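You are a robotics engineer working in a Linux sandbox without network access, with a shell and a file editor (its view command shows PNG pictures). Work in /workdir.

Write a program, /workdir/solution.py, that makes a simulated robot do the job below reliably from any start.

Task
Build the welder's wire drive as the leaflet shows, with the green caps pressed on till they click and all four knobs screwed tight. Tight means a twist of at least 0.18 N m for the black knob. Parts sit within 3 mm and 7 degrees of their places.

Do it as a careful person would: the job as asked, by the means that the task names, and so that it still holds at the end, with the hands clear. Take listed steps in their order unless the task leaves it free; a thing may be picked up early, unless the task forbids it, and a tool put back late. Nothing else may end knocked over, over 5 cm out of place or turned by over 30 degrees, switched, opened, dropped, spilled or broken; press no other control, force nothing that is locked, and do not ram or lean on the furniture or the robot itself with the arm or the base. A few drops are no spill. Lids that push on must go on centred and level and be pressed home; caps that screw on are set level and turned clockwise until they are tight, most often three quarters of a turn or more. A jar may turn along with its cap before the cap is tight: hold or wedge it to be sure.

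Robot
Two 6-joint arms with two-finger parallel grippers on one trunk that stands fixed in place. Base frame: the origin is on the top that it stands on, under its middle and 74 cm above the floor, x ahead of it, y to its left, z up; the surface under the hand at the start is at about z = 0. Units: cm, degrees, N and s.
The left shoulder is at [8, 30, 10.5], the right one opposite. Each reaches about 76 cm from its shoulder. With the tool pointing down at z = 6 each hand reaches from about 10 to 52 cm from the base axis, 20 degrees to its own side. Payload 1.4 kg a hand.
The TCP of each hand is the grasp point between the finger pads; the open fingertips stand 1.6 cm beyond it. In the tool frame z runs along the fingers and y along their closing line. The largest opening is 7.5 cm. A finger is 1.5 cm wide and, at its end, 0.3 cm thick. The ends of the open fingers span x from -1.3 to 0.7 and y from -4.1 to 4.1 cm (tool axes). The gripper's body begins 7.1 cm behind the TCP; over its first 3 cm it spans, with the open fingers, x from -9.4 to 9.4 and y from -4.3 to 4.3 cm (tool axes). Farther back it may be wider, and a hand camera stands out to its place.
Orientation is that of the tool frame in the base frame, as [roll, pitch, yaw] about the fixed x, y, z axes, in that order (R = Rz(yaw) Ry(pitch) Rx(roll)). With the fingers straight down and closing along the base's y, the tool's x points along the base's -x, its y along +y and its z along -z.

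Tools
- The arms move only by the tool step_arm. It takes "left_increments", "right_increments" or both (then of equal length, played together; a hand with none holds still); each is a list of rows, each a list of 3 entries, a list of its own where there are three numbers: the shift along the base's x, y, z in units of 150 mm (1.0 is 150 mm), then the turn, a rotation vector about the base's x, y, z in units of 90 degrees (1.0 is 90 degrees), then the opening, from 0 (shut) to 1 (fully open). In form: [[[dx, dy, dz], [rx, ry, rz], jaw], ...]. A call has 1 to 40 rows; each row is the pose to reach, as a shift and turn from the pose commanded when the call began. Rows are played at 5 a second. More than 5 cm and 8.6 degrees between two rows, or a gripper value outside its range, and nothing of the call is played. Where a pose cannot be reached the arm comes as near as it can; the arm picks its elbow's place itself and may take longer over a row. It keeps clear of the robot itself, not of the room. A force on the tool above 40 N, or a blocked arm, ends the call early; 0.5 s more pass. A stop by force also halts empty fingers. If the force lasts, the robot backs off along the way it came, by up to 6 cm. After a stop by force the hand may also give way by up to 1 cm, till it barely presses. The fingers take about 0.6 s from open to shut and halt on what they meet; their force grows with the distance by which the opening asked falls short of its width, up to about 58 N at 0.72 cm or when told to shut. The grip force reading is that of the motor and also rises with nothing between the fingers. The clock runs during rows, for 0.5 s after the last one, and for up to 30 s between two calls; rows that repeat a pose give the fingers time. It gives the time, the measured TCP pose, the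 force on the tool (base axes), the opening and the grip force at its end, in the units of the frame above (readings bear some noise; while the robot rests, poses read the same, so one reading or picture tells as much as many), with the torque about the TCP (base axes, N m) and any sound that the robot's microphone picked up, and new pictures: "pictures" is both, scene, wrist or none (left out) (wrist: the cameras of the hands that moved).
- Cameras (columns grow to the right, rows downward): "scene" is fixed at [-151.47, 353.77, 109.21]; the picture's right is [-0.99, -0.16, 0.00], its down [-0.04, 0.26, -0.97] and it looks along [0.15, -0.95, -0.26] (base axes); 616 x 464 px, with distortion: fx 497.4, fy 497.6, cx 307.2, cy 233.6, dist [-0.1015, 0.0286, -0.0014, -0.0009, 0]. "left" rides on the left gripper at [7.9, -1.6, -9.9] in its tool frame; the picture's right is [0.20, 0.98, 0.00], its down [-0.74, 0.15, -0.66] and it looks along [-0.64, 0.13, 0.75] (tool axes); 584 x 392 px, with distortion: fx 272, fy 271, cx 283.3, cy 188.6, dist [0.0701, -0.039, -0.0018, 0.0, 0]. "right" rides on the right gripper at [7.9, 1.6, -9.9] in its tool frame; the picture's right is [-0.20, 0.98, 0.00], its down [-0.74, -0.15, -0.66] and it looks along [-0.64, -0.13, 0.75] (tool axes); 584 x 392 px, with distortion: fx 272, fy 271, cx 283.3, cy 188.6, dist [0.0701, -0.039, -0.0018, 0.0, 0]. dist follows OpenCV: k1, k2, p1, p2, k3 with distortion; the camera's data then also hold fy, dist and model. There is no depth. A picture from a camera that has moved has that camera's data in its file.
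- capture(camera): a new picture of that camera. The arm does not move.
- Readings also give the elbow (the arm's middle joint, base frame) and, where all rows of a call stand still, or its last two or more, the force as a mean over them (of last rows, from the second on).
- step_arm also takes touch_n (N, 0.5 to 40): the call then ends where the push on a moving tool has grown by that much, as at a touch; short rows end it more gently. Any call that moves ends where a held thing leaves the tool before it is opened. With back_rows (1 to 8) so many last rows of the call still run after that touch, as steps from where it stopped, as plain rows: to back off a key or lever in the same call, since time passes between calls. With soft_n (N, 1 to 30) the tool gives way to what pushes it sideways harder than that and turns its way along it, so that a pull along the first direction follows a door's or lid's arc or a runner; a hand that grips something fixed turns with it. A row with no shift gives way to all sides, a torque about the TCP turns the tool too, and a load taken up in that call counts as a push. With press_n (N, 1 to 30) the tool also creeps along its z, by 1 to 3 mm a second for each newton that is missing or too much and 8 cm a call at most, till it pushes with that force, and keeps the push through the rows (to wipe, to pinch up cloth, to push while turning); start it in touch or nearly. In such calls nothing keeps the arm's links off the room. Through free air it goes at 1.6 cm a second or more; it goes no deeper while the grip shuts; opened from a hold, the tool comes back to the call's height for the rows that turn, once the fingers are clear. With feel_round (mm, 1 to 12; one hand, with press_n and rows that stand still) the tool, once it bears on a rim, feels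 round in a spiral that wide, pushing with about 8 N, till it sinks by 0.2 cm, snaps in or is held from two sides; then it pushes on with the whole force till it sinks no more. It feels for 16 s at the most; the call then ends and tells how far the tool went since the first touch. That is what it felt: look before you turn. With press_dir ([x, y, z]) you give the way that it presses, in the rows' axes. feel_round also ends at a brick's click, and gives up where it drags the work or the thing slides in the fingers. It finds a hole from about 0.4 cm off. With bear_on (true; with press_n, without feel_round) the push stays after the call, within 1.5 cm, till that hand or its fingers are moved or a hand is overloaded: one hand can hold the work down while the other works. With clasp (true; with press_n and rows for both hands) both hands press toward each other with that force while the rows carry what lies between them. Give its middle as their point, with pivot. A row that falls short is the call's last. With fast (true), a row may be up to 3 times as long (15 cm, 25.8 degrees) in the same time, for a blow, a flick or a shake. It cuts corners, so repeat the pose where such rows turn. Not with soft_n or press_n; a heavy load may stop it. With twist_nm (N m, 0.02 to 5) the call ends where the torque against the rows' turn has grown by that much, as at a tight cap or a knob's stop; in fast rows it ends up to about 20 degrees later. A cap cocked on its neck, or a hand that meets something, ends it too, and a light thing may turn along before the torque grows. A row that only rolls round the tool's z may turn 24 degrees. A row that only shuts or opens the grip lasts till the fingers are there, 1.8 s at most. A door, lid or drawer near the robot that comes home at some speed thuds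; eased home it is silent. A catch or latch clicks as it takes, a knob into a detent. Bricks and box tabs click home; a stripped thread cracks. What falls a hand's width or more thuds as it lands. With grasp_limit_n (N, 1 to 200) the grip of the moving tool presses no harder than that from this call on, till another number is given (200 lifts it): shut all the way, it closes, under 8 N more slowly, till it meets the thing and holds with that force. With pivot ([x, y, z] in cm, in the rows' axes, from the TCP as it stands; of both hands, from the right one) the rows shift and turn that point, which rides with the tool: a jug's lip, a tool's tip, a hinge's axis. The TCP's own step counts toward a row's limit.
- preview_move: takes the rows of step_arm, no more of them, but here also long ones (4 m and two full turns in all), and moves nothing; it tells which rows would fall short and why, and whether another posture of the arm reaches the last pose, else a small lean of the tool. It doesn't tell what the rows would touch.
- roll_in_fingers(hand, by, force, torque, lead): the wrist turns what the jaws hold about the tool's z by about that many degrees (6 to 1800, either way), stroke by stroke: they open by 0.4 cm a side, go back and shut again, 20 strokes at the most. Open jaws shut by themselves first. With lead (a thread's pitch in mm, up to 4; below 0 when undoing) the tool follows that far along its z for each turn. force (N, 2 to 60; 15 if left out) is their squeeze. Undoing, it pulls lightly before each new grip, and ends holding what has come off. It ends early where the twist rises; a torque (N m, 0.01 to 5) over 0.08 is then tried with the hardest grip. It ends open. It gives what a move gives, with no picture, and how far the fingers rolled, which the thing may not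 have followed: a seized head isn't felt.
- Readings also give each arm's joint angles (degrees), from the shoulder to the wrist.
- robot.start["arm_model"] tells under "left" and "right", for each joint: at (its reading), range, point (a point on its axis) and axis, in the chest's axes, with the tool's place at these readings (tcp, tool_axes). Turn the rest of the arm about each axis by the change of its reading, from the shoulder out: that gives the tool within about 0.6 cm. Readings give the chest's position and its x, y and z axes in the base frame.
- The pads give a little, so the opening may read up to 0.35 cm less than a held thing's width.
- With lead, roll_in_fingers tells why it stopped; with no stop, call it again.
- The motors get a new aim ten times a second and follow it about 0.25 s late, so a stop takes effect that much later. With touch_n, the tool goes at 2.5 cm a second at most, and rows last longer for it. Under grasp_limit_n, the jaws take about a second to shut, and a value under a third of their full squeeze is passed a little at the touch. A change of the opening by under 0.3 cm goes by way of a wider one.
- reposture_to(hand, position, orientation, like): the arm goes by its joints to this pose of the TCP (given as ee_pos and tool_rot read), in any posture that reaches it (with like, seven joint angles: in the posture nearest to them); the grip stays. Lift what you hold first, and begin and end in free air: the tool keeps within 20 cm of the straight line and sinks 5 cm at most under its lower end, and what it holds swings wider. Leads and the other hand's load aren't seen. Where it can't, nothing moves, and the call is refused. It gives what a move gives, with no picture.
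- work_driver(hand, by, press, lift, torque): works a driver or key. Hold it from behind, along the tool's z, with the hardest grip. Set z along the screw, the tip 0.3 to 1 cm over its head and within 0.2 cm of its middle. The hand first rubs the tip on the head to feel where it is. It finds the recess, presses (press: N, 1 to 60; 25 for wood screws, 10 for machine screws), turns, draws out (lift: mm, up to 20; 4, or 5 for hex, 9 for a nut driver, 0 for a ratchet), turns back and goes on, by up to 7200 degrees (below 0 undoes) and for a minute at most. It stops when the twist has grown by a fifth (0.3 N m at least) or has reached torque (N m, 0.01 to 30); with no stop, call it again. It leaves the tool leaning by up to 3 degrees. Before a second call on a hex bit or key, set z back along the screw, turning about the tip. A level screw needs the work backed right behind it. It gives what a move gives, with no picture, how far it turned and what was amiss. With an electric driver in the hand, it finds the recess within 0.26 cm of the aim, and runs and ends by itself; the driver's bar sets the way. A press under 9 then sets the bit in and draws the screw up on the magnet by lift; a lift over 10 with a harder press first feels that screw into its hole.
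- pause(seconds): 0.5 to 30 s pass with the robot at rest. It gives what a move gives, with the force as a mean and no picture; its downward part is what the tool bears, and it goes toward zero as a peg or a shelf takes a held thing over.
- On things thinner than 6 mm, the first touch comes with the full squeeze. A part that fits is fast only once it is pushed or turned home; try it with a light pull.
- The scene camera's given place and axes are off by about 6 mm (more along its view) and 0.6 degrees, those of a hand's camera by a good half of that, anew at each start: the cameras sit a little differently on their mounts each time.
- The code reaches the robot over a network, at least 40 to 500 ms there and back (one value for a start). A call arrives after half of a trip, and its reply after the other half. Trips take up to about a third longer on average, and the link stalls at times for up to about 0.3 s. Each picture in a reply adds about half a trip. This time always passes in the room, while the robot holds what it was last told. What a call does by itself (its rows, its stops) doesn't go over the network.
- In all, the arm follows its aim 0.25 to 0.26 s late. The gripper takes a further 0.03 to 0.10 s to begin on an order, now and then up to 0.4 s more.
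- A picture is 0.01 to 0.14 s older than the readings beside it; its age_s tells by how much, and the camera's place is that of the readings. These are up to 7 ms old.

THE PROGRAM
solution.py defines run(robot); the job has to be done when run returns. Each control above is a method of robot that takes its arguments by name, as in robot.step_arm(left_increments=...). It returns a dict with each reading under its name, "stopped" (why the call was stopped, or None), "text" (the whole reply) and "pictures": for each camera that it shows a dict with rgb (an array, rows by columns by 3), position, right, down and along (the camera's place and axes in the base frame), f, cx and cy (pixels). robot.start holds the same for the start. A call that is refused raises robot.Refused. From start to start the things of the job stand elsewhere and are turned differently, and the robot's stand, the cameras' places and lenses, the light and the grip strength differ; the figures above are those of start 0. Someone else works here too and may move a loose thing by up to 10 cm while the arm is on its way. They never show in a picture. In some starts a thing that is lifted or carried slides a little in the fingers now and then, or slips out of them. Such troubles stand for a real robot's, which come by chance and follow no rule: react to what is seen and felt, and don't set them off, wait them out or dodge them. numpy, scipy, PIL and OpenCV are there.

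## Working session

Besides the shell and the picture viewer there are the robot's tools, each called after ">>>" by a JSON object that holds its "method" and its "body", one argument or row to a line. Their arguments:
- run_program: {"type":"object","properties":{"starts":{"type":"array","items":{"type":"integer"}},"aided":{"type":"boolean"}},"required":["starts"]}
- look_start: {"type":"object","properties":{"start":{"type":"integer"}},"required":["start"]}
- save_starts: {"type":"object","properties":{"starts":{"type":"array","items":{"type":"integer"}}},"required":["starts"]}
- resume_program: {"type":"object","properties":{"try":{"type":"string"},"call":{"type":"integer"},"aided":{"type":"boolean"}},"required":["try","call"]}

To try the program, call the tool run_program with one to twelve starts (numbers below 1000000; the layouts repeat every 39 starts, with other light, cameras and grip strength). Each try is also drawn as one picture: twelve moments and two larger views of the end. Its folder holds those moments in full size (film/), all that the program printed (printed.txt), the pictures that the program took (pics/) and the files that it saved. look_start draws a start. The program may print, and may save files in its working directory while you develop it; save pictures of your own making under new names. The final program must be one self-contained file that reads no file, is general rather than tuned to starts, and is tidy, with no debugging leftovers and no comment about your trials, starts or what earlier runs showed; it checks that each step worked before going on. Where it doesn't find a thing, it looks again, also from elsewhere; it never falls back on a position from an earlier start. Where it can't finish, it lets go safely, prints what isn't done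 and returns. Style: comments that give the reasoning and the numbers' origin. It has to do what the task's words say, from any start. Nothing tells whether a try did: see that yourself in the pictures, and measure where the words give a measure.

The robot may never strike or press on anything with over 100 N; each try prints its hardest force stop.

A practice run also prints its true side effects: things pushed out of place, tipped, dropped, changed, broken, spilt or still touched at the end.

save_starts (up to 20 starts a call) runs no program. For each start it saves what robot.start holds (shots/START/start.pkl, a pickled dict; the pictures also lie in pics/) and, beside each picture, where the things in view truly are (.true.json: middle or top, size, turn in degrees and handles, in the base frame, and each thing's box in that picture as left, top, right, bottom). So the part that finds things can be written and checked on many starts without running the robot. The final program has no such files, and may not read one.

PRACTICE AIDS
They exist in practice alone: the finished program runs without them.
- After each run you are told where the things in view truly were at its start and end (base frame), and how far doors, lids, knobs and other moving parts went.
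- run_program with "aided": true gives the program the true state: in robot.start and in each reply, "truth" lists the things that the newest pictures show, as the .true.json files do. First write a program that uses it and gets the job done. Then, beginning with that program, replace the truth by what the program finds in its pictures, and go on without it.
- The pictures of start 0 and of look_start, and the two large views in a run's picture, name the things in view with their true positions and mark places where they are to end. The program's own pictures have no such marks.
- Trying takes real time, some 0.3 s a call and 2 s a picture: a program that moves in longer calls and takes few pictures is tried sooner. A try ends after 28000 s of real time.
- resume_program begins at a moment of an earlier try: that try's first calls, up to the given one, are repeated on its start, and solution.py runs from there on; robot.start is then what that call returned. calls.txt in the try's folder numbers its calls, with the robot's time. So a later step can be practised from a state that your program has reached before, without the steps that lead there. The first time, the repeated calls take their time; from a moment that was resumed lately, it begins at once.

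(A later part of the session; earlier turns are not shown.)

```bash
cd /workdir && cat src/d_view.py src/f_find.py
```

```text
# ----------------------------------------------------------------------------
# Pictures, and fitting a shape's edges to them.
# ----------------------------------------------------------------------------
def moved(T, change, about):
    """T after a small move: a turn (last three numbers) about a point, then a shift."""
    return shifted(turned(T, rot(change[3:]), about), change[:3])


def spread_of(shift, turn, arm=(0, 0, 0)):
    """Columns of one-sigma moves: shifts, and turns about a point that lies `arm` behind the thing."""
    spread = np.eye(6)
    spread[:3, 3:] = np.radians(np.cross(np.eye(3), arm).T)
    return spread * np.r_[np.broadcast_to(shift, 3), np.broadcast_to(turn, 3)]


# Colours as log(red / green) and log(blue / green), measured in pictures. Shade hardly changes these ratios.
COLOURS = np.array([(-0.2, -0.1), (0.25, -0.42), (-0.03, 0.03), (-0.79, -0.52), (-0.34, 0.55), (1.1, -0.15),
                    (0.15, -1.0), (0.56, -0.73), (0.17, -0.73)], np.float32)
MAT, WOOD, GREY, GREEN, BLUE, RED, YELLOW, ORANGE, BRASS, HIDDEN = range(10)


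def disc(radius):
    return cv2.getStructuringElement(cv2.MORPH_ELLIPSE, (2 * int(radius) + 1,) * 2)


def grown(mask, radius):
    return cv2.dilate(mask.astype(np.uint8), disc(radius)) > 0


def opened(mask, radius):
    """The mask without all that is thinner than a disc."""
    return grown(~grown(~mask, radius), radius)


def painted(size, polygons):
    """A mask of that width and height with the hulls of these sets of pixels filled."""
    mask = np.zeros(tuple(size)[::-1], np.uint8)
    for pixels in polygons:
        cv2.fillConvexPoly(mask, cv2.convexHull(np.round(pixels * 16).astype(np.int32)), 1, shift=4)
    return mask > 0


def patches(mask):
    """The number of each cell's connected patch, and that patch's area."""
    _, numbers, stats, _ = cv2.connectedComponentsWithStats(mask.astype(np.uint8), connectivity=4)
    return numbers, stats[numbers, cv2.CC_STAT_AREA] * mask


class Match:
    """A fitted pose, its information matrix, and how much of the edge length was found."""

    def __init__(self, T, information=None, support=0.0, length=0.0):
        self.T, self.information, self.support, self.length = T, information, support, length


class View:
    """A picture with the pose of its camera."""

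    def __init__(self, picture, camera):
        self.camera = camera
        self.focal = np.array([picture["f"], picture["fy"]])
        self.centre = np.array([picture["cx"], picture["cy"]])
        self.lens = picture["dist"]
        self.rgb = cv2.GaussianBlur(np.asarray(picture["rgb"], np.float32), (0, 0), 0.6)
        self.size = np.array(self.rgb.shape[1::-1])
        self.slopes = [cv2.Scharr(self.rgb, -1, *order, scale=1 / 32) for order in ((1, 0), (0, 1))]
        self.grain = float(np.median(np.linalg.norm(self.slopes[0][::4, ::4], axis=2)))

    @property
    def eye(self):
        return self.camera[:3, 3]

    def seen_from(self, camera):
        view = copy.copy(self)
        view.camera = camera
        return view

    def ratios(self):
        logs = np.log(self.rgb + 4)  # the offset keeps the grain of black things from looking like colour
        return logs[..., ::2] - logs[..., 1:2]

    def colours(self, hidden):
        """The nearest colour of each pixel, or HIDDEN where that mask is set."""
        nearest = np.argmax(self.ratios @ COLOURS.T - np.sum(COLOURS ** 2, 1) / 2, 2)
        return np.where(hidden, HIDDEN, nearest).astype(np.uint8)

    def silhouette(self, shape, T):
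        return painted(self.size, [self.project(apply(T, solid)) for solid in shape.solids])

    def sample(self, image, points, outside):
        pixels = np.round(self.project(points)).astype(int)
        inside = np.clip(pixels, 0, self.size - 1)
        return np.where((inside == pixels).all(-1), image[inside[..., 1], inside[..., 0]], outside)

    def scale(self, point):
        """Pixels to a cm at that point."""
        return self.focal[0] / max((point - self.eye) @ self.camera[:3, 2], 1.0)

    def at_height(self, pixel, z):
        ray = self.rays(pixel)
        return self.eye + ray * (z - self.eye[2]) / min(ray[2], -0.01)

    def distort(self, flat):
        k1, k2, p1, p2, k3 = self.lens
        x, y = flat[..., 0], flat[..., 1]
        r2 = np.minimum(x * x + y * y, 2.0)  # beyond the picture's corners the series folds back
        scale = 1 + r2 * (k1 + r2 * (k2 + r2 * k3))
        return np.stack([x * scale + 2 * p1 * x * y + p2 * (r2 + 2 * x * x),
                         y * scale + 2 * p2 * x * y + p1 * (r2 + 2 * y * y)], -1)

    def project(self, points):
        local = (points - self.eye) @ self.camera[:3, :3]
        flat = np.clip(local[..., :2] / np.maximum(local[..., 2:], 1e-3), -5, 5)
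        return self.distort(flat) * self.focal + self.centre

    def rays(self, pixels):
        flat = seen = (np.asarray(pixels, float) - self.centre) / self.focal
        for _ in range(4):
            flat = flat + seen - self.distort(flat)
        return unit(np.concatenate([flat, np.ones_like(flat[..., :1])], -1)) @ self.camera[:3, :3].T

    def shows(self, points, blockers=(), border=3):
        """Which points lie in the picture and behind none of the (shape, pose, margin) blockers."""
        pixels = self.project(points)
        shown = ((pixels > border) & (pixels < self.size - 1 - border)).all(1)
        for shape, T, margin in blockers:
            back = inv(T)
            shown[shown] = ~shape.hides(apply(back, points[shown]), apply(back, self.eye), margin)
        return shown

    def outline(self, shape, T, blockers):
        """The visible edge samples: their points, pixels, normals and lengths in pixels."""
        points, strokes = shape.edges_from(apply(inv(T), self.eye))
        points, strokes = apply(T, points), strokes @ T[:3, :3].T
        shown = self.shows(points, blockers)
        pixels = self.project(points[shown])
        along = self.project(points[shown] + strokes[shown]) - pixels
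        return points[shown], pixels, unit(along)[:, ::-1] * [1, -1], np.linalg.norm(along, axis=1)

    def crossings(self, pixels, normals, reach):
        """Offsets and strengths (0 to 1) of the clearest edges that cross each search line."""
        offsets = np.arange(-reach - 0.5, reach + 0.6, 0.5)
        grid = (pixels[:, None] + normals[:, None] * offsets[:, None]).astype(np.float32)
        dx, dy = (cv2.remap(slope, grid, None, cv2.INTER_CUBIC) for slope in self.slopes)
        nx, ny = normals.T.astype(np.float32)[:, :, None, None]
        across = np.linalg.norm(dx * nx + dy * ny, axis=2)
        along = np.linalg.norm(dx * ny - dy * nx, axis=2)[:, 1:-1]
        before, here, after = across[:, :-2], across[:, 1:-1], across[:, 2:]
        # An edge counts by how far it stands out of the grain and of the shading at that brightness.
        bright = cv2.remap(self.rgb, grid, None, cv2.INTER_LINEAR).mean(2)[:, 1:-1]
        clear = np.maximum(here - along - self.grain, 0) * ((here > before) & (here >= after))
        strength = clear / (clear + 1.5 + self.grain + 0.05 * bright)
        exact = offsets[1:-1] + 0.25 * (after - before) / np.maximum(2 * here - before - after, 1e-6)
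        best = np.argsort(-strength, axis=1)[:, :min(2 + int(reach / 3), 7)]
        return np.take_along_axis(exact, best, 1), np.take_along_axis(strength, best, 1)

    def fit(self, shape, T, spread, blockers=()):
        """Lay a shape's edges on the picture's, from the guess T with the doubts `spread`.

        The first round searches the whole range of doubt from many random starts; later rounds
        only polish. Each sample is drawn softly to the edges near it, so gaps and clutter do no harm.
        """
        about = apply(T, shape.middle)
        count = spread.shape[1]
        state = np.zeros(count)
        for first in (True, False, False):
            change = spread @ state
            points, pixels, normals, lengths = self.outline(shape, moved(T, change, about), blockers)
            if len(points) < 8:
                return Match(T)
            push = np.stack([np.sum((self.project(points + 0.01 * axis) - pixels) * normals, 1) * 100
                             for axis in (X, Y, Z)], 1)
            effect = np.hstack([push, np.radians(np.cross(points - about - change[:3], push))])
            lever = effect @ spread
            reach = np.clip(2.5 * np.median(np.linalg.norm(lever, axis=1)) + 2, 3, 30) if first else 3
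            offsets, strengths = self.crossings(pixels, normals, reach)
            weights = lengths / 5  # errors along an edge are alike over about five pixels

            def pull(steps, blur):
                misses = (offsets - (steps @ lever.T)[..., None]).astype(np.float32)
                return strengths * np.exp(-np.minimum(0.5 * (misses / np.float32(blur)) ** 2, 30))

            def merit(steps, blur):
                return np.log(0.15 + pull(steps, blur).max(2)) @ weights - 0.5 * np.sum((state + steps) ** 2, 1)

            steps, blur = np.zeros((1, count)), max(reach / 7, 1.0)
            if reach > 3:
                steps = np.vstack([steps, np.random.default_rng(0).normal(size=(int(30 * reach), count))])
                steps = steps[np.argsort(-merit(steps, blur))[:int(reach)]]
            for blur in np.geomspace(blur, 0.7, 9 if first else 4):
                shares = pull(steps, blur)
                shares *= (weights / (0.15 + shares.sum(2)))[..., None] / blur ** 2
                stiffness = (lever.T * shares.sum(2)[:, None]) @ lever + np.eye(count)
                force = np.sum(shares * offsets, 2) @ lever - state
                steps = np.linalg.solve(stiffness, force[..., None])[..., 0]
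            best = np.argmax(merit(steps, 0.8))
            state = state + steps[best]
        found = pull(steps[best][None], 1.0)[0].max(1)
        return Match(moved(T, spread @ state, about), (effect.T * shares[best].sum(1)) @ effect,
                     float(found @ lengths / lengths.sum()), float(lengths.sum()))


# ----------------------------------------------------------------------------
# Finding things in a picture: first by colour and silhouette, then exactly by their edges.
# ----------------------------------------------------------------------------
# The colours of each family of look-alikes, with its kinds.
FAMILIES = (((BLUE,), ("arm",)), ((RED,), ("tensioner",)), ((GREEN,), ("cap",)),
            ((YELLOW, ORANGE, BRASS), ("yellow", "orange", "pinion")), ((GREY,), ("gear", "steel", "roller", "knob")))
FAMILY = {kind: family for family in FAMILIES for kind in family[1]}
COLOURED = {"arm": 2, "tensioner": 1}  # these have bare metal or black after so many solids


class Part:
    """A part at the pose T, last measured from `distance` away."""

    def __init__(self, kind, T, distance=0.0, score=1.0):
        self.kind, self.T, self.distance, self.score = kind, T, distance, score
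        self.failures = 0

    @property
    def shape(self):
        return SHAPES[self.kind]

    @property
    def middle(self):
        return apply(self.T, self.shape.middle)

    @property
    def on_body(self):
        return self.middle[2] > PLATE_HEIGHT - 1

    @property
    def rest(self):
        return int(np.argmax(rests(self.kind)[:, 2, :3] @ self.T[2, :3]))


def find_body(view, fingers):
    """Search a picture for the plate, a grey oblong with bare table round it, and fit the body there."""
    step = 0.5
    plane = grid(*(np.arange(-50, 50, step) + at for at in view.eye[:2]), [PLATE_HEIGHT])[:, :, 0]
    colours = view.sample(view.colours(grown(view.silhouette(*fingers[:2]), 5)), plane, HIDDEN)
    grey, other = colours == GREY, (colours != GREY) & (colours != HIDDEN)
    evidence = (0.3 * grey - other).astype(np.float32)
    offsets, guesses = grid(*[np.arange(-34, 35) * step] * 2, [0])[:, :, 0], []
    for turn in range(-90, 90, 6):
        outside = (abs(offsets @ rot(Z, turn)) - BODY.solids[0].max(0))[..., :2].max(2)
        template = np.where(outside < 0, 1, -1.0 * (outside < 3)).astype(np.float32)
        _, score, _, (column, row) = cv2.minMaxLoc(cv2.matchTemplate(evidence, template, cv2.TM_CCORR))
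        guesses.append((score, turn, plane[row + 34, column + 34]))
    score, turn, middle = max(guesses, key=lambda guess: guess[0])
    if score < 560:  # a whole plate scores 1400; the corner of a larger grey thing gets a third of that
        return Match(None)
    # The arm's errors mostly misjudge the distance. The oblong fits either way round; the posts do not.
    spread = np.c_[spread_of(0.4, 3), np.r_[0.05 * (middle - view.eye), 0, 0, 0]]
    matches = [view.fit(BODY, pose(rot(Z, turn + half), middle), spread, [fingers]) for half in (0, 180)]
    return view.fit(BODY, max(matches, key=lambda match: match.support).T, spread / 2, [fingers])


def family_mask(colours, family):
    """The pixels of a family's colours, with bores, inserts and highlights filled in."""
    mask = np.isin(colours, family[0])
    if BRASS in family[0]:
        mask |= (colours == WOOD) & (patches(colours == WOOD)[1] < 900)  # pale brass has the colour of wood
    return grown(opened(mask | (patches(~mask)[1] < 900), 1), 1) & (colours != HIDDEN)


def thick_points(mask):
    """The middles of a mask's blobs with their half thickness in pixels, the thickest first."""
    depth = cv2.distanceTransform(np.pad(mask, 1).astype(np.uint8), cv2.DIST_L2, 5)[1:-1, 1:-1]
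    rows, columns = np.nonzero((depth >= cv2.dilate(depth, disc(6))) & (depth > 2.5))
    points = []
    for n in np.argsort(-depth[rows, columns]):
        pixel = np.array([columns[n], rows[n]], float)
        if all(norm(pixel - other) > 1.5 * half for other, half in points):
            points.append((pixel, depth[rows[n], columns[n]]))
    return points


class Blob:
    """A blob with its surroundings at 8 pixels a cm, to lay silhouettes on."""

    HALF = 64  # pixels; enough for the longest part

    def __init__(self, view, colours, own, pixel, reach, point):
        numbers, _ = patches(own & painted(view.size, [pixel + circle(reach, 0)[:, :2]]))
        members = np.argwhere(numbers == numbers[int(pixel[1]), int(pixel[0])])
        self.pixel, self.size = members.mean(0)[::-1], len(members) ** 0.5
        self.view, self.zoom = view, 8 / view.scale(point)
        layers = np.dstack([own, own | (colours == GREY), colours != HIDDEN]).astype(np.float32)
        warp = np.c_[self.zoom * np.eye(2), self.HALF - self.zoom * self.pixel]
        self.layers = cv2.warpAffine(layers, warp, (2 * self.HALF + 1,) * 2)

    def masks(self, kind, T):
        """The coloured area and the whole silhouette of a part, in a square round the blob's centroid."""
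        view, shape = self.view, SHAPES[kind]
        pixels = np.clip((view.project(apply(T, shape.corners)) - self.pixel) * self.zoom, -self.HALF, self.HALF)
        half = int(abs(pixels).max()) + 6
        polygons = np.split(pixels + half, np.cumsum([len(solid) for solid in shape.solids[:-1]]))
        count, size = COLOURED.get(kind, len(polygons)), (2 * half + 1,) * 2
        coloured, plain = painted(size, polygons[:count]), painted(size, polygons[count:])
        # The plain solids hide the coloured ones if they are on the camera's side.
        in_front = T[:3, 0] @ (view.eye - T[:3, 3]) > 0 and (coloured & ~plain).any()
        return coloured & ~plain if in_front else coloured, coloured | plain

    def overlap(self, kind, T):
        """Overlap over union of a part laid on the blob's centroid, and the pixel that its middle then has."""
        coloured, whole = self.masks(kind, T)
        offset = len(whole) // 2 - np.argwhere(coloured).mean(0)[::-1]
        own, solid, shown = cv2.getRectSubPix(self.layers, whole.shape, tuple(self.HALF + offset)).transpose(2, 0, 1)
        rim = grown(whole, 5) & ~whole
        union = whole.sum() + 2 * own[rim].sum() + 0.7 * (1 - shown[rim]).sum()
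        return np.where(coloured, own, solid)[whole].sum() / union, self.pixel + offset / self.zoom

    def odds(self, part, match):
        """The log odds that the blob is this fitted part. The weights are a logistic fit to labelled pictures."""
        coloured, whole = self.masks(part.kind, part.T)
        own, solid, shown = cv2.getRectSubPix(self.layers, whole.shape, (self.HALF, self.HALF)).transpose(2, 0, 1)
        near = grown(whole, 1)
        filled, spilt = np.where(coloured, own, solid)[whole].mean(), own[grown(whole, 5) & ~near].mean()
        brass = np.clip(brassiness(self.view, part.T) - 0.15, -0.15, 0.15) if part.kind == "knob" else 0
        return (16 * (filled - spilt) - 2 * shown[near & ~whole].mean() + match.support * (18.6 + match.length / self.size)
                + 21 * brass - 2.8 * (part.rest > 0) - 20.4)


def likely_kinds(view, colours, kinds, pixel, half):
    """Narrow a family down by the tint within `half` pixels of a blob's middle."""
    inner = painted(view.size, [pixel + circle(0.85 * half, 0)[:, :2]])
    red, blue = view.ratios[inner].T
    if "orange" in kinds:
        return ["orange"] if np.median(red) > -0.47 * np.median(blue) else ["yellow", "pinion"]
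    if "knob" in kinds and (colours <= WOOD).any():
        table = np.median((view.rgb[..., 1] / np.where(colours == WOOD, 1.25, 1))[colours <= WOOD])
        light = np.median(view.rgb[inner]) / table
        return ["gear"] * int(light > 0.9) + ["steel"] * int(light > 0.55) + ["knob", "roller"] * int(light < 0.95)
    return kinds


def brassiness(view, T):
    """How clearly a knob at that pose shows its brass thread, which a black roller lacks."""
    facing = T[:3, 2] @ unit(view.eye - T[:3, 3])
    ring, around = (view.sample(view.ratios @ [1, -1], apply(T, circle(radius, 1.8 * (facing > 0))), 0) for radius in (0.47, 0.85))
    return np.median(ring) - np.median(around)
```

```bash
cd /workdir && cat src/g_bench.py src/i_grasps.py
```

```text
# ----------------------------------------------------------------------------
# The bench: a map of the bare table, the drive's body and the parts.
# ----------------------------------------------------------------------------
BOARD_HEIGHT = 0.9
PLATE_REACH = BODY.corners.max(0)
CELL = 0.4
CELLS = grid(np.arange(-40, 85, CELL), np.arange(-110, 110, CELL), [0])[:, :, 0]


def depth_in(mask):
    """How far each cell lies inside the mask, in cm; below 0 outside."""
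    inside, outside = (cv2.distanceTransform(side.astype(np.uint8), cv2.DIST_L2, 5) for side in (mask, ~mask))
    return CELL * np.clip(np.where(mask, inside - 0.5, 0.5 - outside), -200, 200)


def cells_round(points):
    """The cells in the hull of these points."""
    return painted(CELLS.shape[1::-1], [(points - CELLS[0, 0])[:, 1::-1] / CELL])


def cell_of(points):
    index = np.clip(np.round((points - CELLS[0, 0])[..., :2] / CELL), 0, np.array(CELLS.shape[:2]) - 1).astype(int)
    return index[..., 0], index[..., 1]


class Floor:
    """What has been seen of the table. Whatever has not been seen bare is taken for an obstacle."""

    def __init__(self):
        self.mat, self.wood, self.looked, self.hunch = np.zeros((4, *CELLS.shape[:2]), np.float32)
        self.bare = np.zeros(CELLS.shape[:2], bool)
        self.unknown = ~self.bare
        self.board = self.blocked = self.tall = self.beyond = depth_in(self.bare)

    def enter(self, view, colours):
        strong = grown(opened((colours > GREY) & (colours < HIDDEN), 4), 8)  # fringes of these may pass for wood
        bare = opened(colours <= WOOD, 3) & ~strong
        colours = np.where(bare | (colours == HIDDEN), colours, GREY)
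        distance = np.linalg.norm(CELLS - view.eye, axis=2)
        near = (distance < 60) & ((CELLS - view.eye) @ view.camera[:3, 2] > 0.55 * distance)
        low, high = (view.sample(colours, CELLS[near] + z * Z, HIDDEN) for z in (0, BOARD_HEIGHT))
        weight = (35 / distance[near]) ** 4  # near pictures are both sharper and better placed
        self.mat[near] += weight * ((low == MAT) | (high == MAT))
        self.wood[near] += weight * ((low == WOOD) & (high == WOOD))
        self.looked[near] += np.minimum(weight, 1.5) * (low != HIDDEN)
        self.bare[near] |= low == MAT

    def digest(self, home, explained):
        """Turn the votes into distance maps. `home` is the robot's own room; `explained` cells bear known things."""
        numbers, areas = patches(opened(self.wood > self.mat, 2))
        board = np.zeros_like(self.bare)
        for number in np.unique(numbers[areas * CELL ** 2 > 120]):
            board |= cells_round(CELLS[numbers == number])
        self.board = depth_in(opened(board & (self.wood >= self.mat), 1))
        free = self.bare | (self.board > -1.2) & ((self.wood > 0) | (self.board < 0)) | explained
        free = patches(free)[1] * CELL ** 2 > 100
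        self.unknown = opened(~free, 1)
        self.blocked = depth_in(opened(~free, 3))
        self.tall = depth_in(opened(~(free | home), 3))
        self.beyond = depth_in(~cells_round(CELLS[opened(free & self.bare, 6) | home]))

    def suspect(self, point):
        """Something has gone from there, so the table round it is worth a new look."""
        near = np.exp(-(np.linalg.norm((CELLS - point)[..., :2], axis=2) / 14) ** 2)
        self.hunch = self.hunch / 2 + near
        self.looked *= np.where(near > 0.05, 0, 0.7)

    def height(self, point):
        return BOARD_HEIGHT * (self.board[cell_of(point)] > 0)

    def above_ground(self, points, margin=0.0):
        """The distance to the table and to the boards, which are taken to be wider by the margin."""
        return np.minimum(points[..., 2], np.maximum(-self.board[cell_of(points)] - margin, points[..., 2] - BOARD_HEIGHT))

    def from_obstacles(self, points):
        """The distance to all unknown ground, which is taken to rise from its rim at 60 degrees, like the leaflet.

        In the robot's own room nothing is taller than 11 cm, or the hands could not have started there.
        Beyond all the table seen there may be a wall.
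        """
        cell, z = cell_of(points), points[..., 2]
        low, tall = (np.maximum(-depth[cell], 0.5 * (z - 1.5) - 0.87 * depth[cell]) for depth in (self.blocked, self.tall))
        return np.minimum(np.minimum(np.maximum(low, z - 11), tall), -self.beyond[cell])


class Bench:
    def __init__(self, arms):
        self.arms, self.floor = arms, Floor()
        self.body, self.loose, self.built = None, [], []
        self.mishaps = []  # tool poses at which something went wrong

    def things(self, but=None):
        """The (shape, pose) of all known things."""
        body = [] if self.body is None else [(BODY, self.body), (HOUSING, self.body)]
        return body + [(part.shape, part.T) for part in self.loose + self.built if part is not but]

    def lose(self, part):
        if part in self.loose:
            self.loose.remove(part)
        self.floor.suspect(part.middle)

    def blockers(self, arm, view, but=None):
        return [arm.fingers(view)] + [(shape, T, -0.05) for shape, T in self.things(but)]

    def digest(self):
        # The robot's room reaches as far as its hands stand at the start, and as wide as they are when rolled.
        home = np.vstack([apply(arm.calibration.stand, arm.model.base + box((-35, 44), (-12, 12), [0])) for arm in self.arms])
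        explained = cells_round(apply(self.body, box((-11, 13), (-13, 13), [0])))
        for part in self.loose:
            explained |= cells_round(part.middle + circle(part.shape.radius + 0.8, 0))
        self.floor.digest(cells_round(home), explained)

    def clearance(self, points, but=None, reach=4.0):
        """The distance from each point to all but the ground and the robot, exact up to `reach`."""
        flat = points.reshape(-1, 3)
        clear = self.floor.from_obstacles(flat)
        low, high = flat.min(0), flat.max(0)
        for shape, T in self.things(but):
            middle = apply(T, shape.middle)
            if norm(np.clip(middle, low, high) - middle) < shape.radius + reach:
                local = apply(inv(T), flat)
                near = (abs(local - shape.middle) < shape.corners.max(0) - shape.middle + reach).all(1)
                clear[near] = np.minimum(clear[near], shape.distance(local[near]))
        return clear.reshape(points.shape[:-1])

    def ground(self, view, pixel, height, on_plate=False):
        """Where a pixel's ray meets something `height` above the plate, or above a board or the table."""
        level = PLATE_HEIGHT + 0.3 if on_plate else self.floor.height(view.at_height(pixel, BOARD_HEIGHT / 2 + height))
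        return view.at_height(pixel, level + height)

    def lies(self, view, pixel, kind, on_plate):
        """All ways in which such a part can lie at that pixel: flat, or tipped over the edge of a board."""
        shape = SHAPES[kind]
        for rest in rests(kind):
            height = apply(rest, shape.middle)[2]
            point = self.ground(view, pixel, height, on_plate)
            stands = [pose(None, point - height * Z)]
            if abs(self.floor.board[cell_of(point)] + shape.radius / 2) < shape.radius / 2 + 0.8:
                around = circle(1.5, 0, 8)[:-1]
                tip = rot(unit(np.cross(self.floor.board[cell_of(point + around)] @ around, Z)), min(42 / shape.radius, 28))
                stands.append(pose(tip, view.at_height(pixel, height + 0.5) - height * tip[:, 2]))
            step = 360 if kind in ROUND and abs(rest[2, 2]) > 0.9 else 15
            for stand in stands:
                yield from stand @ spins(step, 180 if kind == "orange" and abs(rest[2, 2]) > 0.9 else 360) @ rest

    def measure(self, arm, view, part, but=None, shift=0.2, turn=7.0):
        """Fit a part's edges. Its distance is the most doubtful; it can lean only at a board's edge or on the body."""
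        uneven = abs(self.floor.board[cell_of(part.middle)]) < part.shape.radius + 0.8 or part.on_body
        lean = turn if uneven else 1.0
        spread = np.c_[spread_of(shift, (lean, lean, turn)), np.r_[0.3 * unit(part.middle - view.eye), 0, 0, 0]]
        return view.fit(part.shape, part.T, spread, self.blockers(arm, view, but or part))

    def identify(self, arm, blob, kinds, known, on_plate):
        """The part that best explains a blob, or None. Silhouettes make a short list; edges decide."""
        view, best = blob.view, []
        guesses = [(*blob.overlap(kind, T), kind, T) for kind in kinds for T in self.lies(view, blob.pixel, kind, on_plate)]
        guesses.sort(key=lambda guess: -guess[0])
        for score, pixel, kind, T in itertools.takewhile(lambda guess: guess[0] > max(0.55, guesses[0][0] - 0.15), guesses):
            part = Part(kind, T, score=score)
            rivals = [other for other in best if other.kind == kind and other.rest == part.rest]
            if len(rivals) < 2 + 2 * (kind in ("orange", "yellow")) and all(gap(other.T, T)[1] > 25 or kind in ROUND for other in rivals):
                part.T = shifted(T, view.at_height(pixel, part.middle[2]) - part.middle)
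                best.append(part)
        best += [Part(known.kind, known.T)] if known else []
        for part in best:
            match = self.measure(arm, view, part, known)
            part.T, part.distance = match.T, norm(part.middle - view.eye)
            part.score = blob.odds(part, match)
        return max((part for part in best if part.score > 0), key=lambda part: part.score, default=None)

    def notice(self, arm, view, anew=None):
        """Bring the map and the loose parts up to date from a picture. The part `anew` is measured in any case."""
        hidden = view.silhouette(*arm.fingers(view)[:2])
        for part in self.built + [arm.held] * bool(arm.held):
            hidden |= view.silhouette(part.shape, part.T)
        on_body = view.colours(grown(hidden, 5))
        body = grown(view.silhouette(BODY, self.body) | view.silhouette(HOUSING, self.body), 3)
        on_table = np.where(body & (on_body == GREY), HIDDEN, on_body)
        self.floor.enter(view, on_table)
        self.digest()
        taken = np.zeros_like(hidden)
        for family in FAMILIES:
            own = family_mask(on_table, family) & ~taken
            for part in [part for part in self.loose if part.kind in family[1]]:
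                area = view.silhouette(part.shape, part.T)
                shown = view.shows(apply(part.T, part.shape.corners), [(BULK, self.body, 0)]).mean()
                if shown < 0.8 or np.mean(on_body[area] != HIDDEN) < 0.7:
                    continue
                distance = norm(part.middle - view.eye)
                if distance < 1.3 * part.distance + 15 and own[grown(area, 3)].mean() < 0.08:
                    self.lose(part)
                elif distance > 0.8 * part.distance and own[area].mean() > 0.45 and part is not anew:
                    taken |= grown(area, 2)
            for pixel, half in thick_points(own):
                bare = np.mean(on_table[painted(view.size, [pixel + circle(2 * half + 6, 0)[:, :2]]) & ~own] <= WOOD)
                on_plate = bare < 0.25 and (abs(apply(inv(self.body), self.ground(view, pixel, 0.8, True))) < PLATE_REACH).all()
                point, colours = self.ground(view, pixel, 0.8, on_plate), on_body if on_plate else on_table
                if (taken[int(pixel[1]), int(pixel[0])] or norm(point - view.eye) > 52
                        or not 0.35 < half / view.scale(point) < 3.3 or bare < 0.25 and not on_plate):
                    continue
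                known = min((part for part in self.loose if part.kind in family[1]
                             and norm(np.cross(part.middle - point, view.rays(pixel))) < part.shape.radius + 0.7),
                            key=lambda part: norm(part.middle - point), default=None)
                # Grey parts are round, and may touch other grey things in the picture.
                blob = Blob(view, colours, own, pixel, half * (1.5 if GREY in family[0] else 9), point)
                found = self.identify(arm, blob, likely_kinds(view, colours, family[1], pixel, half), known, on_plate)
                if found and all(norm(found.middle - part.middle) > 1.5 for part in self.built):
                    taken |= grown(view.silhouette(found.shape, found.T), 2)
                    if known is None:
                        self.loose.append(found)
                    elif found.distance < 1.2 * known.distance or known is anew or norm(found.middle - known.middle) > 1.5:
                        known.kind, known.T, known.distance, known.score = found.kind, found.T, found.distance, found.score
        self.digest()


# ----------------------------------------------------------------------------
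# Planning: how to hold a part, and by way of which places on the table it gets to its seat.
# ----------------------------------------------------------------------------
TIP = BLADE[:, 2].max()
HOVER = 4.5  # the hand waits this far behind a grasp, where its camera sees the whole part
HOP = 2.0  # the cost of picking a part up once more; all other costs are weighed against this


def backed(tool, distance):
    return shifted(tool, -distance * tool[..., :3, 2])


class Holds:
    """All holds in which only the pads touch a kind of part. Each is the tool's pose in the part's frame."""

    def __init__(self, kind):
        found = []
        for point, line, width, (x, depth), risk in PINCHES[kind]:
            balls = np.vstack([hand_balls(width + extra) for extra in (0.3, 1.5)])
            for y, pitch in itertools.product([line, -line][:1 + (len(likenesses(kind)) == 1)], np.arange(0, 360, 7.5)):
                z = rot(y, pitch) @ -Z
                hold = pose(np.c_[np.cross(y, z), y, z], point) @ pose(None, (-x, 0, depth - TIP))
                if (SHAPES[kind].distance(apply(hold, balls[:, :3])) > balls[:, 3]).all():
                    found.append((hold, width, risk, balls))
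        self.poses, self.widths, self.risks, balls = map(np.array, zip(*found))
        self.grasps = likenesses(kind)[:, None] @ self.poses
        ups = (rests(kind)[:, None, None] @ self.grasps)[..., 2, :]
        heights = np.einsum("rlhi,hbi->rlhb", ups[..., :3], balls[..., :3]) + ups[..., 3:]
        self.above_table = (heights > 1.3 * balls[..., 3]).all(-1)
        # A part let go with a tilt of up to 15 degrees falls into its rest, so one hold can stand in for its neighbours.
        y, z = self.poses[:, :3, 1], self.poses[:, :3, 2]
        tilts = np.degrees(np.arccos(np.clip(z @ z.T, -1, 1)))
        self.swaps = np.where((y @ y.T > 0.99) & (self.risks == self.risks[:, None]) & (tilts < 16), (tilts / 9) ** 2, np.inf)


holds = functools.lru_cache(maxsize=None)(Holds)


def strain(arm, tools, lift, fussy=False):
    """The cost of tool poses for their lean, their reach and the nearness of joint limits, on the way there too."""
    ways = tools, shifted(tools, lift * Z), backed(tools, HOVER * (not fussy))
    margin = np.min([arm.model.margin(arm.calibration.inverse(way, rough=True)) for way in ways], 0)
    lean = np.degrees(np.arccos(np.clip(-tools[..., 2, 2], -1, 1))) / 42  # a little beyond this the hand grazes the table
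    far = np.maximum(np.linalg.norm(tools[..., :2, 3] - arm.base[:2], axis=-1) - 35, 0) / 25
    return np.where(margin > 3, 4 / np.maximum(margin, 3) + lean ** 8 + (lean ** 2 + far ** 2) * (1 + 5 * fussy), np.inf)


def crowding(bench, arm, tools, opening, part):
    """The cost of tool poses for the nearness of other things, and of poses that went wrong. Coarser balls want more room."""
    postures = arm.calibration.inverse(tools)
    points, radii = arm.balls(postures, round(opening, 1))
    points, radii = points[:, FOREARM:], radii[FOREARM:]
    slack = ((bench.clearance(points, part, reach=7) - radii) / np.minimum(0.2 + 0.55 * radii, 1.1)).min(1)
    slack = np.minimum(slack, own_room(bench, arm, postures, round(opening)) + 0.5)
    sunk = np.maximum(1.3 * radii - bench.floor.above_ground(points, margin=0.5), 0).max(1)
    shy = sum(5 * np.exp(-np.sum(((tools - tool) * [1.6, 1.6, 1.6, 0.3]) ** 2, (1, 2))) for tool in bench.mishaps)
    return np.where((slack > 0.2) & (sunk < 0.8), np.maximum(1.5 / np.maximum(slack, 0.2) - 0.5, 0) + 8 * sunk + shy, np.inf)


def stance(bench, arm, part, T, hold, width, lift, fussy=False):
    """The cost, tool pose and opening of the best way to have a part at the pose T in this hold."""
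    tools = T @ likenesses(part.kind) @ hold
    costs, options = strain(arm, tools, lift, fussy), [(np.inf, None, None)]
    tools, costs = tools[costs < np.inf], costs[costs < np.inf]
    for extra, risk in ([(0.6, 0)] if fussy else [(1.5, 0), (0.8, 1.2)]) if len(tools) else []:
        total = costs + risk + crowding(bench, arm, tools, width + extra, part)
        options.append((total.min(), tools[total.argmin()], width + extra))
    return min(options, key=lambda option: option[0])


def stroke(bench, arms, knob, opening):
    """The arm that can turn a knob farthest in one go, and its tool poses, clockwise. Far out, a slight lean helps."""
    # With the tips 3.25 cm above the plate, the pads cover the knob's ribs all its way down.
    pinch, options = apply(bench.body, apply(inv(bench.body), knob.middle) * [1, 1, 0] + 3.65 * Z), []
    for arm, lean in itertools.product(arms, (0, 2, 4, 6)):
        tools = pose(rot(unit(np.cross(pinch - arm.base, Z)), lean), pinch) @ spins(-8, -360) @ pose(DOWN, (TIP - 0.4) * Z)
        free = arm.model.margin(arm.calibration.inverse(tools)) > 3
        if free.any():
            free &= crowding(bench, arm, tools, opening - 0.4, knob) < np.inf
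            order = np.roll(np.arange(len(free)), -np.argmin(free))
            longest = max(np.split(order, np.flatnonzero(~free[order])), key=len)[1:]
            options.append((len(longest) * (1 - lean / 9), arm, tools[longest]))
    merit, arm, tools = max(options, key=lambda option: option[0], default=(0, None, None))
    if merit < 2.5:
        raise Trouble("no hand can turn the knob")
    return arm, tools


def places(bench, arms, part):
    """Poses in which a part could be set down on free, even ground near each arm and between them, with their rests."""
    floor, radius = bench.floor, part.shape.radius
    even = (abs(floor.board) > radius + 1.5) & (depth_in(floor.unknown) < -radius - 2) & (CELLS[..., 0] > 6)
    cells = (CELLS + BOARD_HEIGHT * (floor.board > 0)[..., None] * Z)[::5, ::5][even[::5, ::5]]
    room = np.min([bench.clearance(cells + z * Z, part, reach=10) for z in (1, 6)], 0)
    awkward = [np.maximum(abs(np.linalg.norm(cells - arm.base, axis=1) - 30) - 5, 0) / 3 for arm in arms]
    spots = []
    for drawback in awkward + [sum(awkward)]:
        merit = np.minimum(room, 9) - drawback - 99 * (room < radius + 2)
        for _ in range(3 if len(cells) else 0):
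            spots.append(np.argmax(merit))
            merit[np.linalg.norm(cells - cells[spots[-1]], axis=1) < 9] -= 20
    found = [(pose(None, cells[spot]) @ spin @ rest, n) for spot in set(spots) for n, rest in enumerate(rests(part.kind))
             for spin in spins(360 if part.kind in ROUND and abs(rest[2, 2]) > 0.9 else 45)]
    return [np.array(column) for column in zip(*found)] if found else (np.zeros((0, 4, 4)), np.zeros(0, int))


def least_strain(arms, kind, poses, allowed, lift, fussy=False):
    """The strain of the best likeness, for each pose of a part, each arm and each hold."""
    grasps = holds(kind).grasps
    at, like, hold = np.nonzero(allowed & (np.einsum("pi,lhi->plh", poses[:, 2, :3], grasps[..., :3, 2]) < -0.48))
    costs = np.full((len(poses), len(arms), grasps.shape[1]), np.inf)
    for n, arm in enumerate(arms):
        np.minimum.at(costs[:, n], (at, hold), strain(arm, poses[at] @ grasps[like, hold], lift, fussy))
    return costs


class Route:
    """The cheapest way of a part to its seat. Stops on the table pass it to the other hand or set it upright.

    The first hop is made by `arm`, which opens to `opening` and takes the part in `hold`, where it is `width` wide.
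    It lets go at the pose `drop`, where the part then has the pose `stop`. Both are None for the seat.
    """

    def __init__(self, bench, arms, part, seat, lift):
        self.bench, self.arms, self.part, self.lift, self.stances = bench, arms, part, lift, {}
        # The measured height is less sure than that the part lies on the table or on a board.
        bottom = apply(part.T, part.shape.corners)[:, 2].min()
        level = bottom if bottom > 1.6 else BOARD_HEIGHT * (bottom > BOARD_HEIGHT / 2)
        self.poses = np.array([seat, shifted(part.T, (level - bottom) * Z)])
        self.costs = np.vstack([least_strain(arms, part.kind, self.poses[:1], True, lift, fussy=True),
                                least_strain(arms, part.kind, self.poses[1:], True, 1)])
        self.cost = self.solve()
        if self.cost >= self.costs[0].min() + self.costs[1].min() + 2 * HOP + 0.5:
            poses, numbers = places(bench, arms, part)
            self.poses = np.vstack([self.poses, poses])
            self.costs = np.vstack([self.costs, least_strain(arms, part.kind, poses, holds(part.kind).above_table[numbers], 3)])
            self.cost = self.solve()

    def solve(self):
        """Find the best way by strain alone, add the crowding along it, which is slow to reckon, and repeat until it stays best."""
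        held = holds(self.part.kind)
        for _ in range(400):
            value = np.full(len(self.poses), np.inf)
            seating = self.costs[0] + 3 * held.risks
            for _ in range(5):
                arriving = self.costs + value[:, None, None]
                arriving[1] = np.inf
                stopping = arriving.min(0)[:, None] + held.swaps
                leaving = self.costs + np.minimum(seating, stopping.min(2)) + held.risks + HOP
                value[1:] = leaving[1:].min((1, 2))
            if value[1] == np.inf:
                break
            way, node = [], 1
            while node and len(way) < 10:
                arm, hold = np.unravel_index(leaving[node].argmin(), leaving[node].shape)
                swap = stopping[arm, hold].argmin()
                direct = seating[arm, hold] <= stopping[arm, hold, swap]
                way += [(node, arm, hold), (0, arm, hold) if direct else (arriving[:, arm, swap].argmin(), arm, swap)]
                node = way[-1][0]
            if all(key in self.stances for key in way):
                (_, arm, hold), (node, _, _) = way[:2]
                self.arm, self.width = self.arms[arm], held.widths[hold]
                _, tool, self.opening = self.stances[way[0]]
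                self.hold = inv(self.poses[1]) @ tool
                self.stop, self.drop = (self.poses[node], self.stances[way[1]][1]) if node else (None, None)
                return value[1]
            for key in set(way) - set(self.stances):
                node, arm, hold = key
                self.stances[key] = stance(self.bench, self.arms[arm], self.part, self.poses[node], held.poses[hold],
                                           held.widths[hold], (self.lift, 1, 3)[min(node, 2)], fussy=node == 0)
                self.costs[key] = self.stances[key][0]
        return np.inf
```

```bash
cd /workdir && cat src/j_job.py src/k_seats.py src/m_run.py src/x_dev.py src/x_full.py
```

```text
# ----------------------------------------------------------------------------
# The robot at the bench: getting its bearings and searching.
# ----------------------------------------------------------------------------
KIT = {"pinion": 1, "gear": 2, "arm": 2, "tensioner": 2, "yellow": 2, "orange": 1, "steel": 2, "roller": 2, "cap": 2, "knob": 4}


class Scout:
    def __init__(self, robot):
        self.link = Link(robot)
        self.bench = Bench([Arm(self.link, name) for name in ("right", "left")])
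        self.arms = []  # those that are calibrated
        self.chance = np.random.default_rng(0)

    def travel(self, arm, posture, opening=None):
        """Go to a posture through free air, with the other arm out of the way."""
        for other in self.bench.arms:
            if other is not arm and abs(other.aim - PARK).max() > 5:
                other.follow(plan_way(self.bench, other, PARK, other.width))
        room = 2.5 if arm in self.arms else 4.0
        if not arm.follow(plan_way(self.bench, arm, posture, max(arm.width, opening or 0), room), opening):
            raise Trouble(f"the {arm.name} arm was stopped on its way: {self.link.reply['stopped']}")

    def locate_body(self):
        """Swing each hand over the table in front of the robot until the body shows."""
        arms = self.bench.arms
        for arm in arms:
            arm.follow([arm.aim - 20 * np.eye(6)[1], PARK], 3.5)
            arm.find_mount(arm.picture())
        for lean, swings in (15, (0, 30, 55)), (30, (42, 15, -15)), (15, (70, 42, 15, -15)):
            for arm in arms:
                for inward in swings:
                    turn = rot(Z, inward * arm.mirror)
                    T = pose(turn @ rot(Y, -lean) @ DOWN, arm.base + turn @ (20, 0, 17 + lean / 5))
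                    self.travel(arm, arm.model.inverse(T), 7.5)
                    view = arm.look()
                    match = find_body(view, arm.fingers(view))
                    if match.support > 0.42:
                        middle = view.at_height(view.project(match.T[:3, 3]), PLATE_HEIGHT)
                        self.bench.body = pose(rot(Z, heading(match.T[:3, 0])), middle)
                        self.learn(arm, view, match)
                        return arm
        raise Trouble("the drive's body is nowhere to be seen")

    def learn(self, arm, view, match):
        """The body stands still, so where it seems to be tells where the camera truly is."""
        body = self.bench.body
        view.camera = body @ inv(match.T) @ view.camera
        arm.calibration.learn(arm.joints, view.camera @ inv(arm.mount), apply(body, BODY.middle), match.information)

    def calibrate(self, arm):
        """Look at the body in postures as unlike as can be. An arm that cannot get near enough stays unused."""
        bench, sightings = self.bench, arm.calibration.sightings
        points = apply(bench.body, BODY.points[BODY.points[:, 2] > -0.2][::12]) + 0.3 * Z
        arm.opening, tried = 7.5, [PARK, arm.aim]
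        for _ in range(10):
            bench.digest()
            options = viewpoints(bench, arm, points, np.ones(len(points)), (20, 42), self.chance, 3 if len(sightings) > 2 else 6)
            if not options or len(sightings) >= 6:
                break
            tried.append(max(options, key=lambda option: option[1].mean() ** 0.5 * np.mean(option[1] > 0) ** 2 * min(
                norm((option[0] - q) * [1, 1, 1, 1, 1, 0.3]) for q in tried))[0])
            try:
                self.travel(arm, tried[-1])
            except Trouble:
                continue
            view = arm.look()
            fingers = arm.fingers(view)
            match = view.fit(BODY, bench.body, spread_of(0.5, 2, bench.body[:3, 3] - view.eye), [fingers])
            if match.support < 0.42 or not sightings:
                match = find_body(view, fingers)
            if match.support > 0.38 and np.less(gap(match.T, bench.body), (15, 20)).all():
                self.learn(arm, view, match)
                if len(sightings) > 3:
                    bench.notice(arm, view)
        if len(sightings) > 3:
            self.arms.append(arm)

    def look_at(self, points, weights, distances):
        """Take the picture that shows most of these points."""
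        options = []
        for arm in self.arms:
            arm.opening = 0.5  # nearly shut fingers hide the least
            for posture, quality in viewpoints(self.bench, arm, points, weights, distances, self.chance):
                options.append((quality @ weights / (1 + abs(posture - arm.aim).max() / 400), arm, posture))
        for _, arm, posture in sorted(options, key=lambda option: -option[0])[:3]:
            try:
                self.travel(arm, posture, 0.5)
            except Trouble:
                continue
            self.bench.notice(arm, arm.look())
            return

    def search(self, kind=None, distances=(26, 42)):
        """Take a picture of where an unknown part, or one of that kind, most likely is."""
        bench, floor = self.bench, self.bench.floor
        reach = np.min([np.linalg.norm(CELLS - arm.base, axis=2) for arm in self.arms], 0)
        beside = np.linalg.norm(CELLS - bench.body[:3, 3], axis=2)
        # A small patch that looks covered is likely a part which has so far shown badly. So is a look-alike seen from afar.
        odd = floor.unknown & (patches(floor.unknown)[1] * CELL ** 2 < 40)
        for part in bench.loose:
            if kind in FAMILY[part.kind][1] and (part.distance > 22 or part.kind == kind):
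                odd |= cells_round(part.middle + circle(1.5, 0))
        open_ground = floor.unknown * np.exp(-np.maximum(floor.blocked, 0) / 12) + (floor.hunch + 0.02) * (floor.blocked < 2)
        interest = (np.where(odd, 6 / (1 + floor.looked / 2) ** 3, open_ground / (1 + floor.looked) ** 3)
                    * (reach < 72) * (CELLS[..., 0] > 0) / (1 + (beside / 50) ** 12))
        interest = (interest * ~cells_round(apply(bench.body, HOUSING.solids[0])))[::3, ::3]
        wanted = interest > 0.01 * interest.max()
        self.look_at(CELLS[::3, ::3][wanted] + Z, interest[wanted], distances)

    def missing(self):
        have = [part.kind for part in self.bench.loose + self.bench.built]
        return [kind for kind, count in KIT.items() if have.count(kind) < count]

    def get_bearings(self):
        first = self.locate_body()
        for arm in sorted(self.bench.arms, key=lambda arm: arm is not first):
            if norm(arm.base - self.bench.body[:3, 3]) < 62 or arm is first:  # from farther off it could not see the body well
                self.calibrate(arm)
        if not self.arms:
            raise Trouble("no hand sees the drive's body well enough")
        for _ in range(18):
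            if not self.missing():
                break
            self.search()


# ----------------------------------------------------------------------------
# The leaflet: each part's seat on the body, in the order of its steps.
# ----------------------------------------------------------------------------
class Seat:
    """Where a part belongs: its pose on the body, or on the part of the seat `on`.

    `entry` is how far above that pose the part first meets its post or frame.
    """

    def __init__(self, kind, at, entry, turn=0.0, on=None):
        self.kind, self.T, self.entry, self.on = kind, pose(rot(Z, turn), at), entry, on
        self.part, self.done = None, False

    def pose(self, body):
        return (self.on.part.T if self.on else body) @ self.T


def leaflet():
    sides = [(side, np.array([1, side, 1])) for side in (1, -1)]
    # The stops leave an arm 2 degrees of play each way. Set back a little, it leaves room for its roller.
    arms = [Seat("arm", PIVOT_POST * flip, POST_TOP, (ARM_HEADING + 1) * side) for side, flip in sides]
    pin, pin_top = 5.5 * X, SHAPES["arm"].corners[:, 2].max()
    return [Seat("pinion", PINION_POST, PINION_POST_TOP),
            *(Seat("gear", DRIVE_POST * flip, POST_TOP) for _, flip in sides),
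            *arms,
            *(Seat("tensioner", TENSIONER_FRAME * flip, 0.46) for _, flip in sides),
            *(Seat("yellow", OUTER_FRAME * flip, 0.72, -90 * side) for side, flip in sides),
            Seat("orange", MIDDLE_FRAME, 0.72, 90),
            *(Seat("steel", DRIVE_POST * flip + 1.2 * Z, POST_TOP - 1.2) for _, flip in sides),
            *(Seat("roller", pin + 1.2 * Z, pin_top - 1.2, on=arm) for arm in arms),
            *(Seat("cap", pin + 2.4 * Z, pin_top - 2.4, on=arm) for arm in arms),
            *(Seat("knob", post * flip + THREAD_START * Z, POST_TOP - THREAD_START) for post in (DRIVE_POST, PIVOT_POST) for _, flip in sides)]


# ----------------------------------------------------------------------------
# The job.
# ----------------------------------------------------------------------------
class Job(Fitter):
    def __init__(self, robot):
        super().__init__(robot)
        self.seats = leaflet()

    def fetchable(self, kind):
        """The loose parts of a kind, searched for if none is known. One that lies on the body has to come off first."""
        for n in range(40):
            parts = [part for part in self.bench.loose if part.kind == kind]
            if parts:
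                return [part for part in parts if part.on_body] or parts
            log('search', kind)
            self.search(kind, (18, 30) if n % 2 else (24, 40))
        return []

    def advance(self, parts, seats):
        """Bring one of these parts to one of these seats, or a stop nearer to it."""
        options = [(self.route(part, seat), part, seat) for part in parts for seat in seats]
        route, part, seat = min(options, key=lambda option: option[0].cost + HOP * option[1].failures)
        try:
            if route.cost == np.inf:
                around = part.middle + np.vstack([circle(radius, 0) for radius in (0, 4, 8)])
                self.look_at(around, np.ones(len(around)), (18, 34))
            route, grasp = self.approach(part, seat, route)
            with self.attempt(grasp):
                self.pick(part, route, grasp)
        except Trouble:
            part.failures += 1
            if part.failures % 3 == 0:  # it may never have been there; if it is, a search finds it again
                self.bench.lose(part)
            raise
        if route.stop is None:
            self.fit_in(route.arm, seat)
        else:
            self.set_down(route.arm, route.drop)

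    def empty_hands(self):
        for arm in self.arms:
            if arm.held:
                arm.grip(0)
                if arm.width > 0.5:
                    self.put_away(arm)
                else:
                    arm.held.T = arm.tool @ inv(arm.hold)
                    log('LOST', arm.held.kind, arm.held.middle)
                    self.bench.lose(arm.held)
                    arm.held = None

    def do_step(self, seats):
        """Fill the seats of one of the leaflet's steps, which are all of a kind."""
        for _ in range(12 * len(seats)):
            open_seats = [seat for seat in seats if not seat.done]
            if not open_seats:
                return
            save_state(self)
            unscrewed = [seat for seat in open_seats if seat.part]
            parts = [] if unscrewed else self.fetchable(seats[0].kind)
            if not unscrewed and not parts:
                raise Trouble(f"no {seats[0].kind} can be found")
            try:
                if unscrewed:
                    self.tighten(unscrewed[0])
                else:
                    self.advance(parts, open_seats)
            except Trouble as trouble:
                log('TROUBLE', trouble)
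                self.empty_hands()
        if not all(seat.done for seat in seats):
            raise Trouble(f"too much went wrong with a {seats[0].kind}")

    def build(self):
        if self.bench.body is None:
            self.get_bearings()
        log('SURVEY', [a.name for a in self.arms], self.missing(), len(self.bench.loose), SPY.npic)
        for _, seats in itertools.groupby(self.seats, key=lambda seat: seat.kind):
            self.do_step(list(seats))

    def withdraw(self):
        self.empty_hands()
        for arm in self.bench.arms:
            self.travel(arm, PARK)


import pickle, time, os, traceback
NAME={'white drive gear':'gear','brass pinion':'pinion','grooved steel roller':'steel','black pressure roller':'roller','green axle cap':'cap','black knob':'knob','blue pressure arm':'arm','red tensioner':'tensioner','yellow wire guide':'yellow','orange middle guide':'orange'}
np.set_printoptions(precision=2,suppress=True,linewidth=200)
cv2.setNumThreads(1)
class Spy:
    """records calls, pictures and truth"""
    def __init__(s,robot):
        s.r=robot; s.start=robot.start; s.Refused=robot.Refused; s.f=open('rec.pkl','wb'); s.txt=open('log.txt','w',buffering=1); s.n=0; s.last=robot.start; s.truth=robot.start.get('truth'); s.npic=0
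        pickle.dump(('start',{},robot.start),s.f)
    def __getattr__(s,name):
        def call(**kw):
            o=getattr(s.r,name)(**kw); s.n+=1; s.truth=o.get('truth') or s.truth
            for t in o.get('truth') or []:
                if t['name']=='wire drive body': s.by=t['centre'][1]
            if name!='capture': s.last=o
            else: s.npic+=1
            c=dict(o); c['pictures']={h:{**p,'rgb':cv2.imencode('.png',p['rgb'],[cv2.IMWRITE_PNG_COMPRESSION,1])[1]} for h,p in (o.get('pictures') or {}).items()}
            pickle.dump((name,kw,c),s.f); s.f.flush()
            extra=[l for l in o['text'].split('\n') if not l.startswith(('left_','right_','time','chest','left joints','right joints','stops so far','stopped in row'))]
            if name!='capture' and (extra or o['stopped']): log('   >>',o['stopped'],'|',' | '.join(extra))
            return o
        return call
    def pace(s):
        s.t0=s.__dict__.get('t0',time.time())
        if s.last['time']-s.r.start['time']>LIMIT or open('log.txt').read().count('TROUBLE')>TROUBLES: raise RuntimeError('dev limit')
    def note(s,tag,data): pickle.dump(('note',tag,data),s.f)
def log(*a): print(f"{SPY.n} {SPY.last['time']:.0f}s c{time.process_time():.0f}",*a,file=SPY.txt)
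def spy(robot):
    global SPY
    SPY=Spy(robot); old=Bench.notice
    def notice(self,arm,view,*a,**k):
        r=old(self,arm,view,*a,**k)
        SPY.note('notice',dict(n=SPY.n,h=arm.name,camera=view.camera,mount=arm.mount,w=arm.width,body=self.body,stands=[x.calibration.stand for x in self.arms],loose=[(p.kind,p.T,p.distance,p.score) for p in self.loose],built=[(p.kind,p.T) for p in self.built]))
        return r
    Bench.notice=notice
    return SPY
def save_map(bench,name='map.png'):
    f=bench.floor; im=np.zeros((*f.bare.shape,3),'uint8'); im[f.bare]=(70,110,70); im[f.board>0]=(80,140,180); im[f.blocked>0]=(90,90,90); im[f.tall>0]=(60,60,140); im[f.beyond>0]=(30,30,60)
    for sh,T in bench.things(): im[cells_round(apply(T,sh.corners))]=(255,255,255)
    cv2.imwrite(name,im[70:][::-1,::-1])
def true_error(s,part):
    """true minus believed middle in body frame"""
    tr=SPY.truth or []
    c=[t for t in tr if NAME.get(t['name'])==part.kind]
    if not c or 'by' not in SPY.__dict__: return ''
    m=apply(pose(None,(31.75,SPY.by,6.25))@inv(s.bench.body),part.middle); t=min(c,key=lambda t:norm(t['centre']-m))
    return f"TRUE {t['centre']-m} tilt {t['tilt']} yaw {t['yaw']}" if norm(t['centre']-m)<4 else ''
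def save_state(s):
    b=s.bench; parts=b.loose+b.built; SPY.pace()
    d=dict(body=b.body,floor=b.floor.__dict__,parts=[p.__dict__ for p in parts],nloose=len(b.loose),seats=[(parts.index(x.part) if x.part else None,x.done,x.T) for x in s.seats],used=[a.name for a in s.arms],by=SPY.__dict__.get('by'),mishaps=b.mishaps,n=SPY.n,
           arms=[dict(mount=a.mount,state=a.calibration.state,sightings=a.calibration.sightings,aim=a.aim,opening=a.opening) for a in b.arms],start={k:v for k,v in SPY.first.items()})
    d['start']['pictures']={h:d['start']['pictures'][h] for h in ('left','right')}
    import gzip; pickle.dump(d,gzip.open(f"state_{SPY.last['time']:.1f}.pkl",'wb',1)); log('STATE',SPY.last['time'])
def restore(s,d):
    b=s.bench; b.body=d['body']; b.floor.__dict__.update(d['floor']); parts=[Part('gear',None) for p in d['parts']]; b.mishaps=d['mishaps']
    for p,x in zip(parts,d['parts']): p.__dict__.update(x)
    b.loose,b.built=parts[:d['nloose']],parts[d['nloose']:]
    for x,(n,done,T) in zip(s.seats,d['seats']): x.part,x.done,x.T=None if n is None else parts[n],done,T
    for a,x in zip(b.arms,d['arms']): a.mount,a.aim,a.opening=x['mount'],x['aim'],x['opening']; a.calibration.sightings=x['sightings']; a.calibration.adopt(x['state'])
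    s.arms=[a for n in d['used'] for a in b.arms if a.name==n]
def make(robot,cls):
    """a new job, or one restored from the saved state that fits the resumed moment"""
    import glob,gzip
    r=spy(robot); SPY.first=robot.start
    if robot.start['time']<1: return cls(r)
    now=robot.start; F=glob.glob(f"../*_{os.getcwd().split('_')[-1]}/state_{now['time']:.1f}.pkl"); d=pickle.load(gzip.open(max(F,key=os.path.getmtime))); r.start=SPY.first=d['start']; s=cls(r); s.link.reply=now; SPY.note('first',d['start'])
    if d['by'] is not None: SPY.by=d['by']
    restore(s,d); return s
LIMIT,TROUBLES=2300,12
def run(robot):
    s=make(robot,Job)
    try: s.build(); print('ALL DONE')
    except Exception as e: log(traceback.format_exc()); print('EXC',e)
    save_map(s.bench); log('END',sum(x.done for x in s.seats)); s.withdraw()
```

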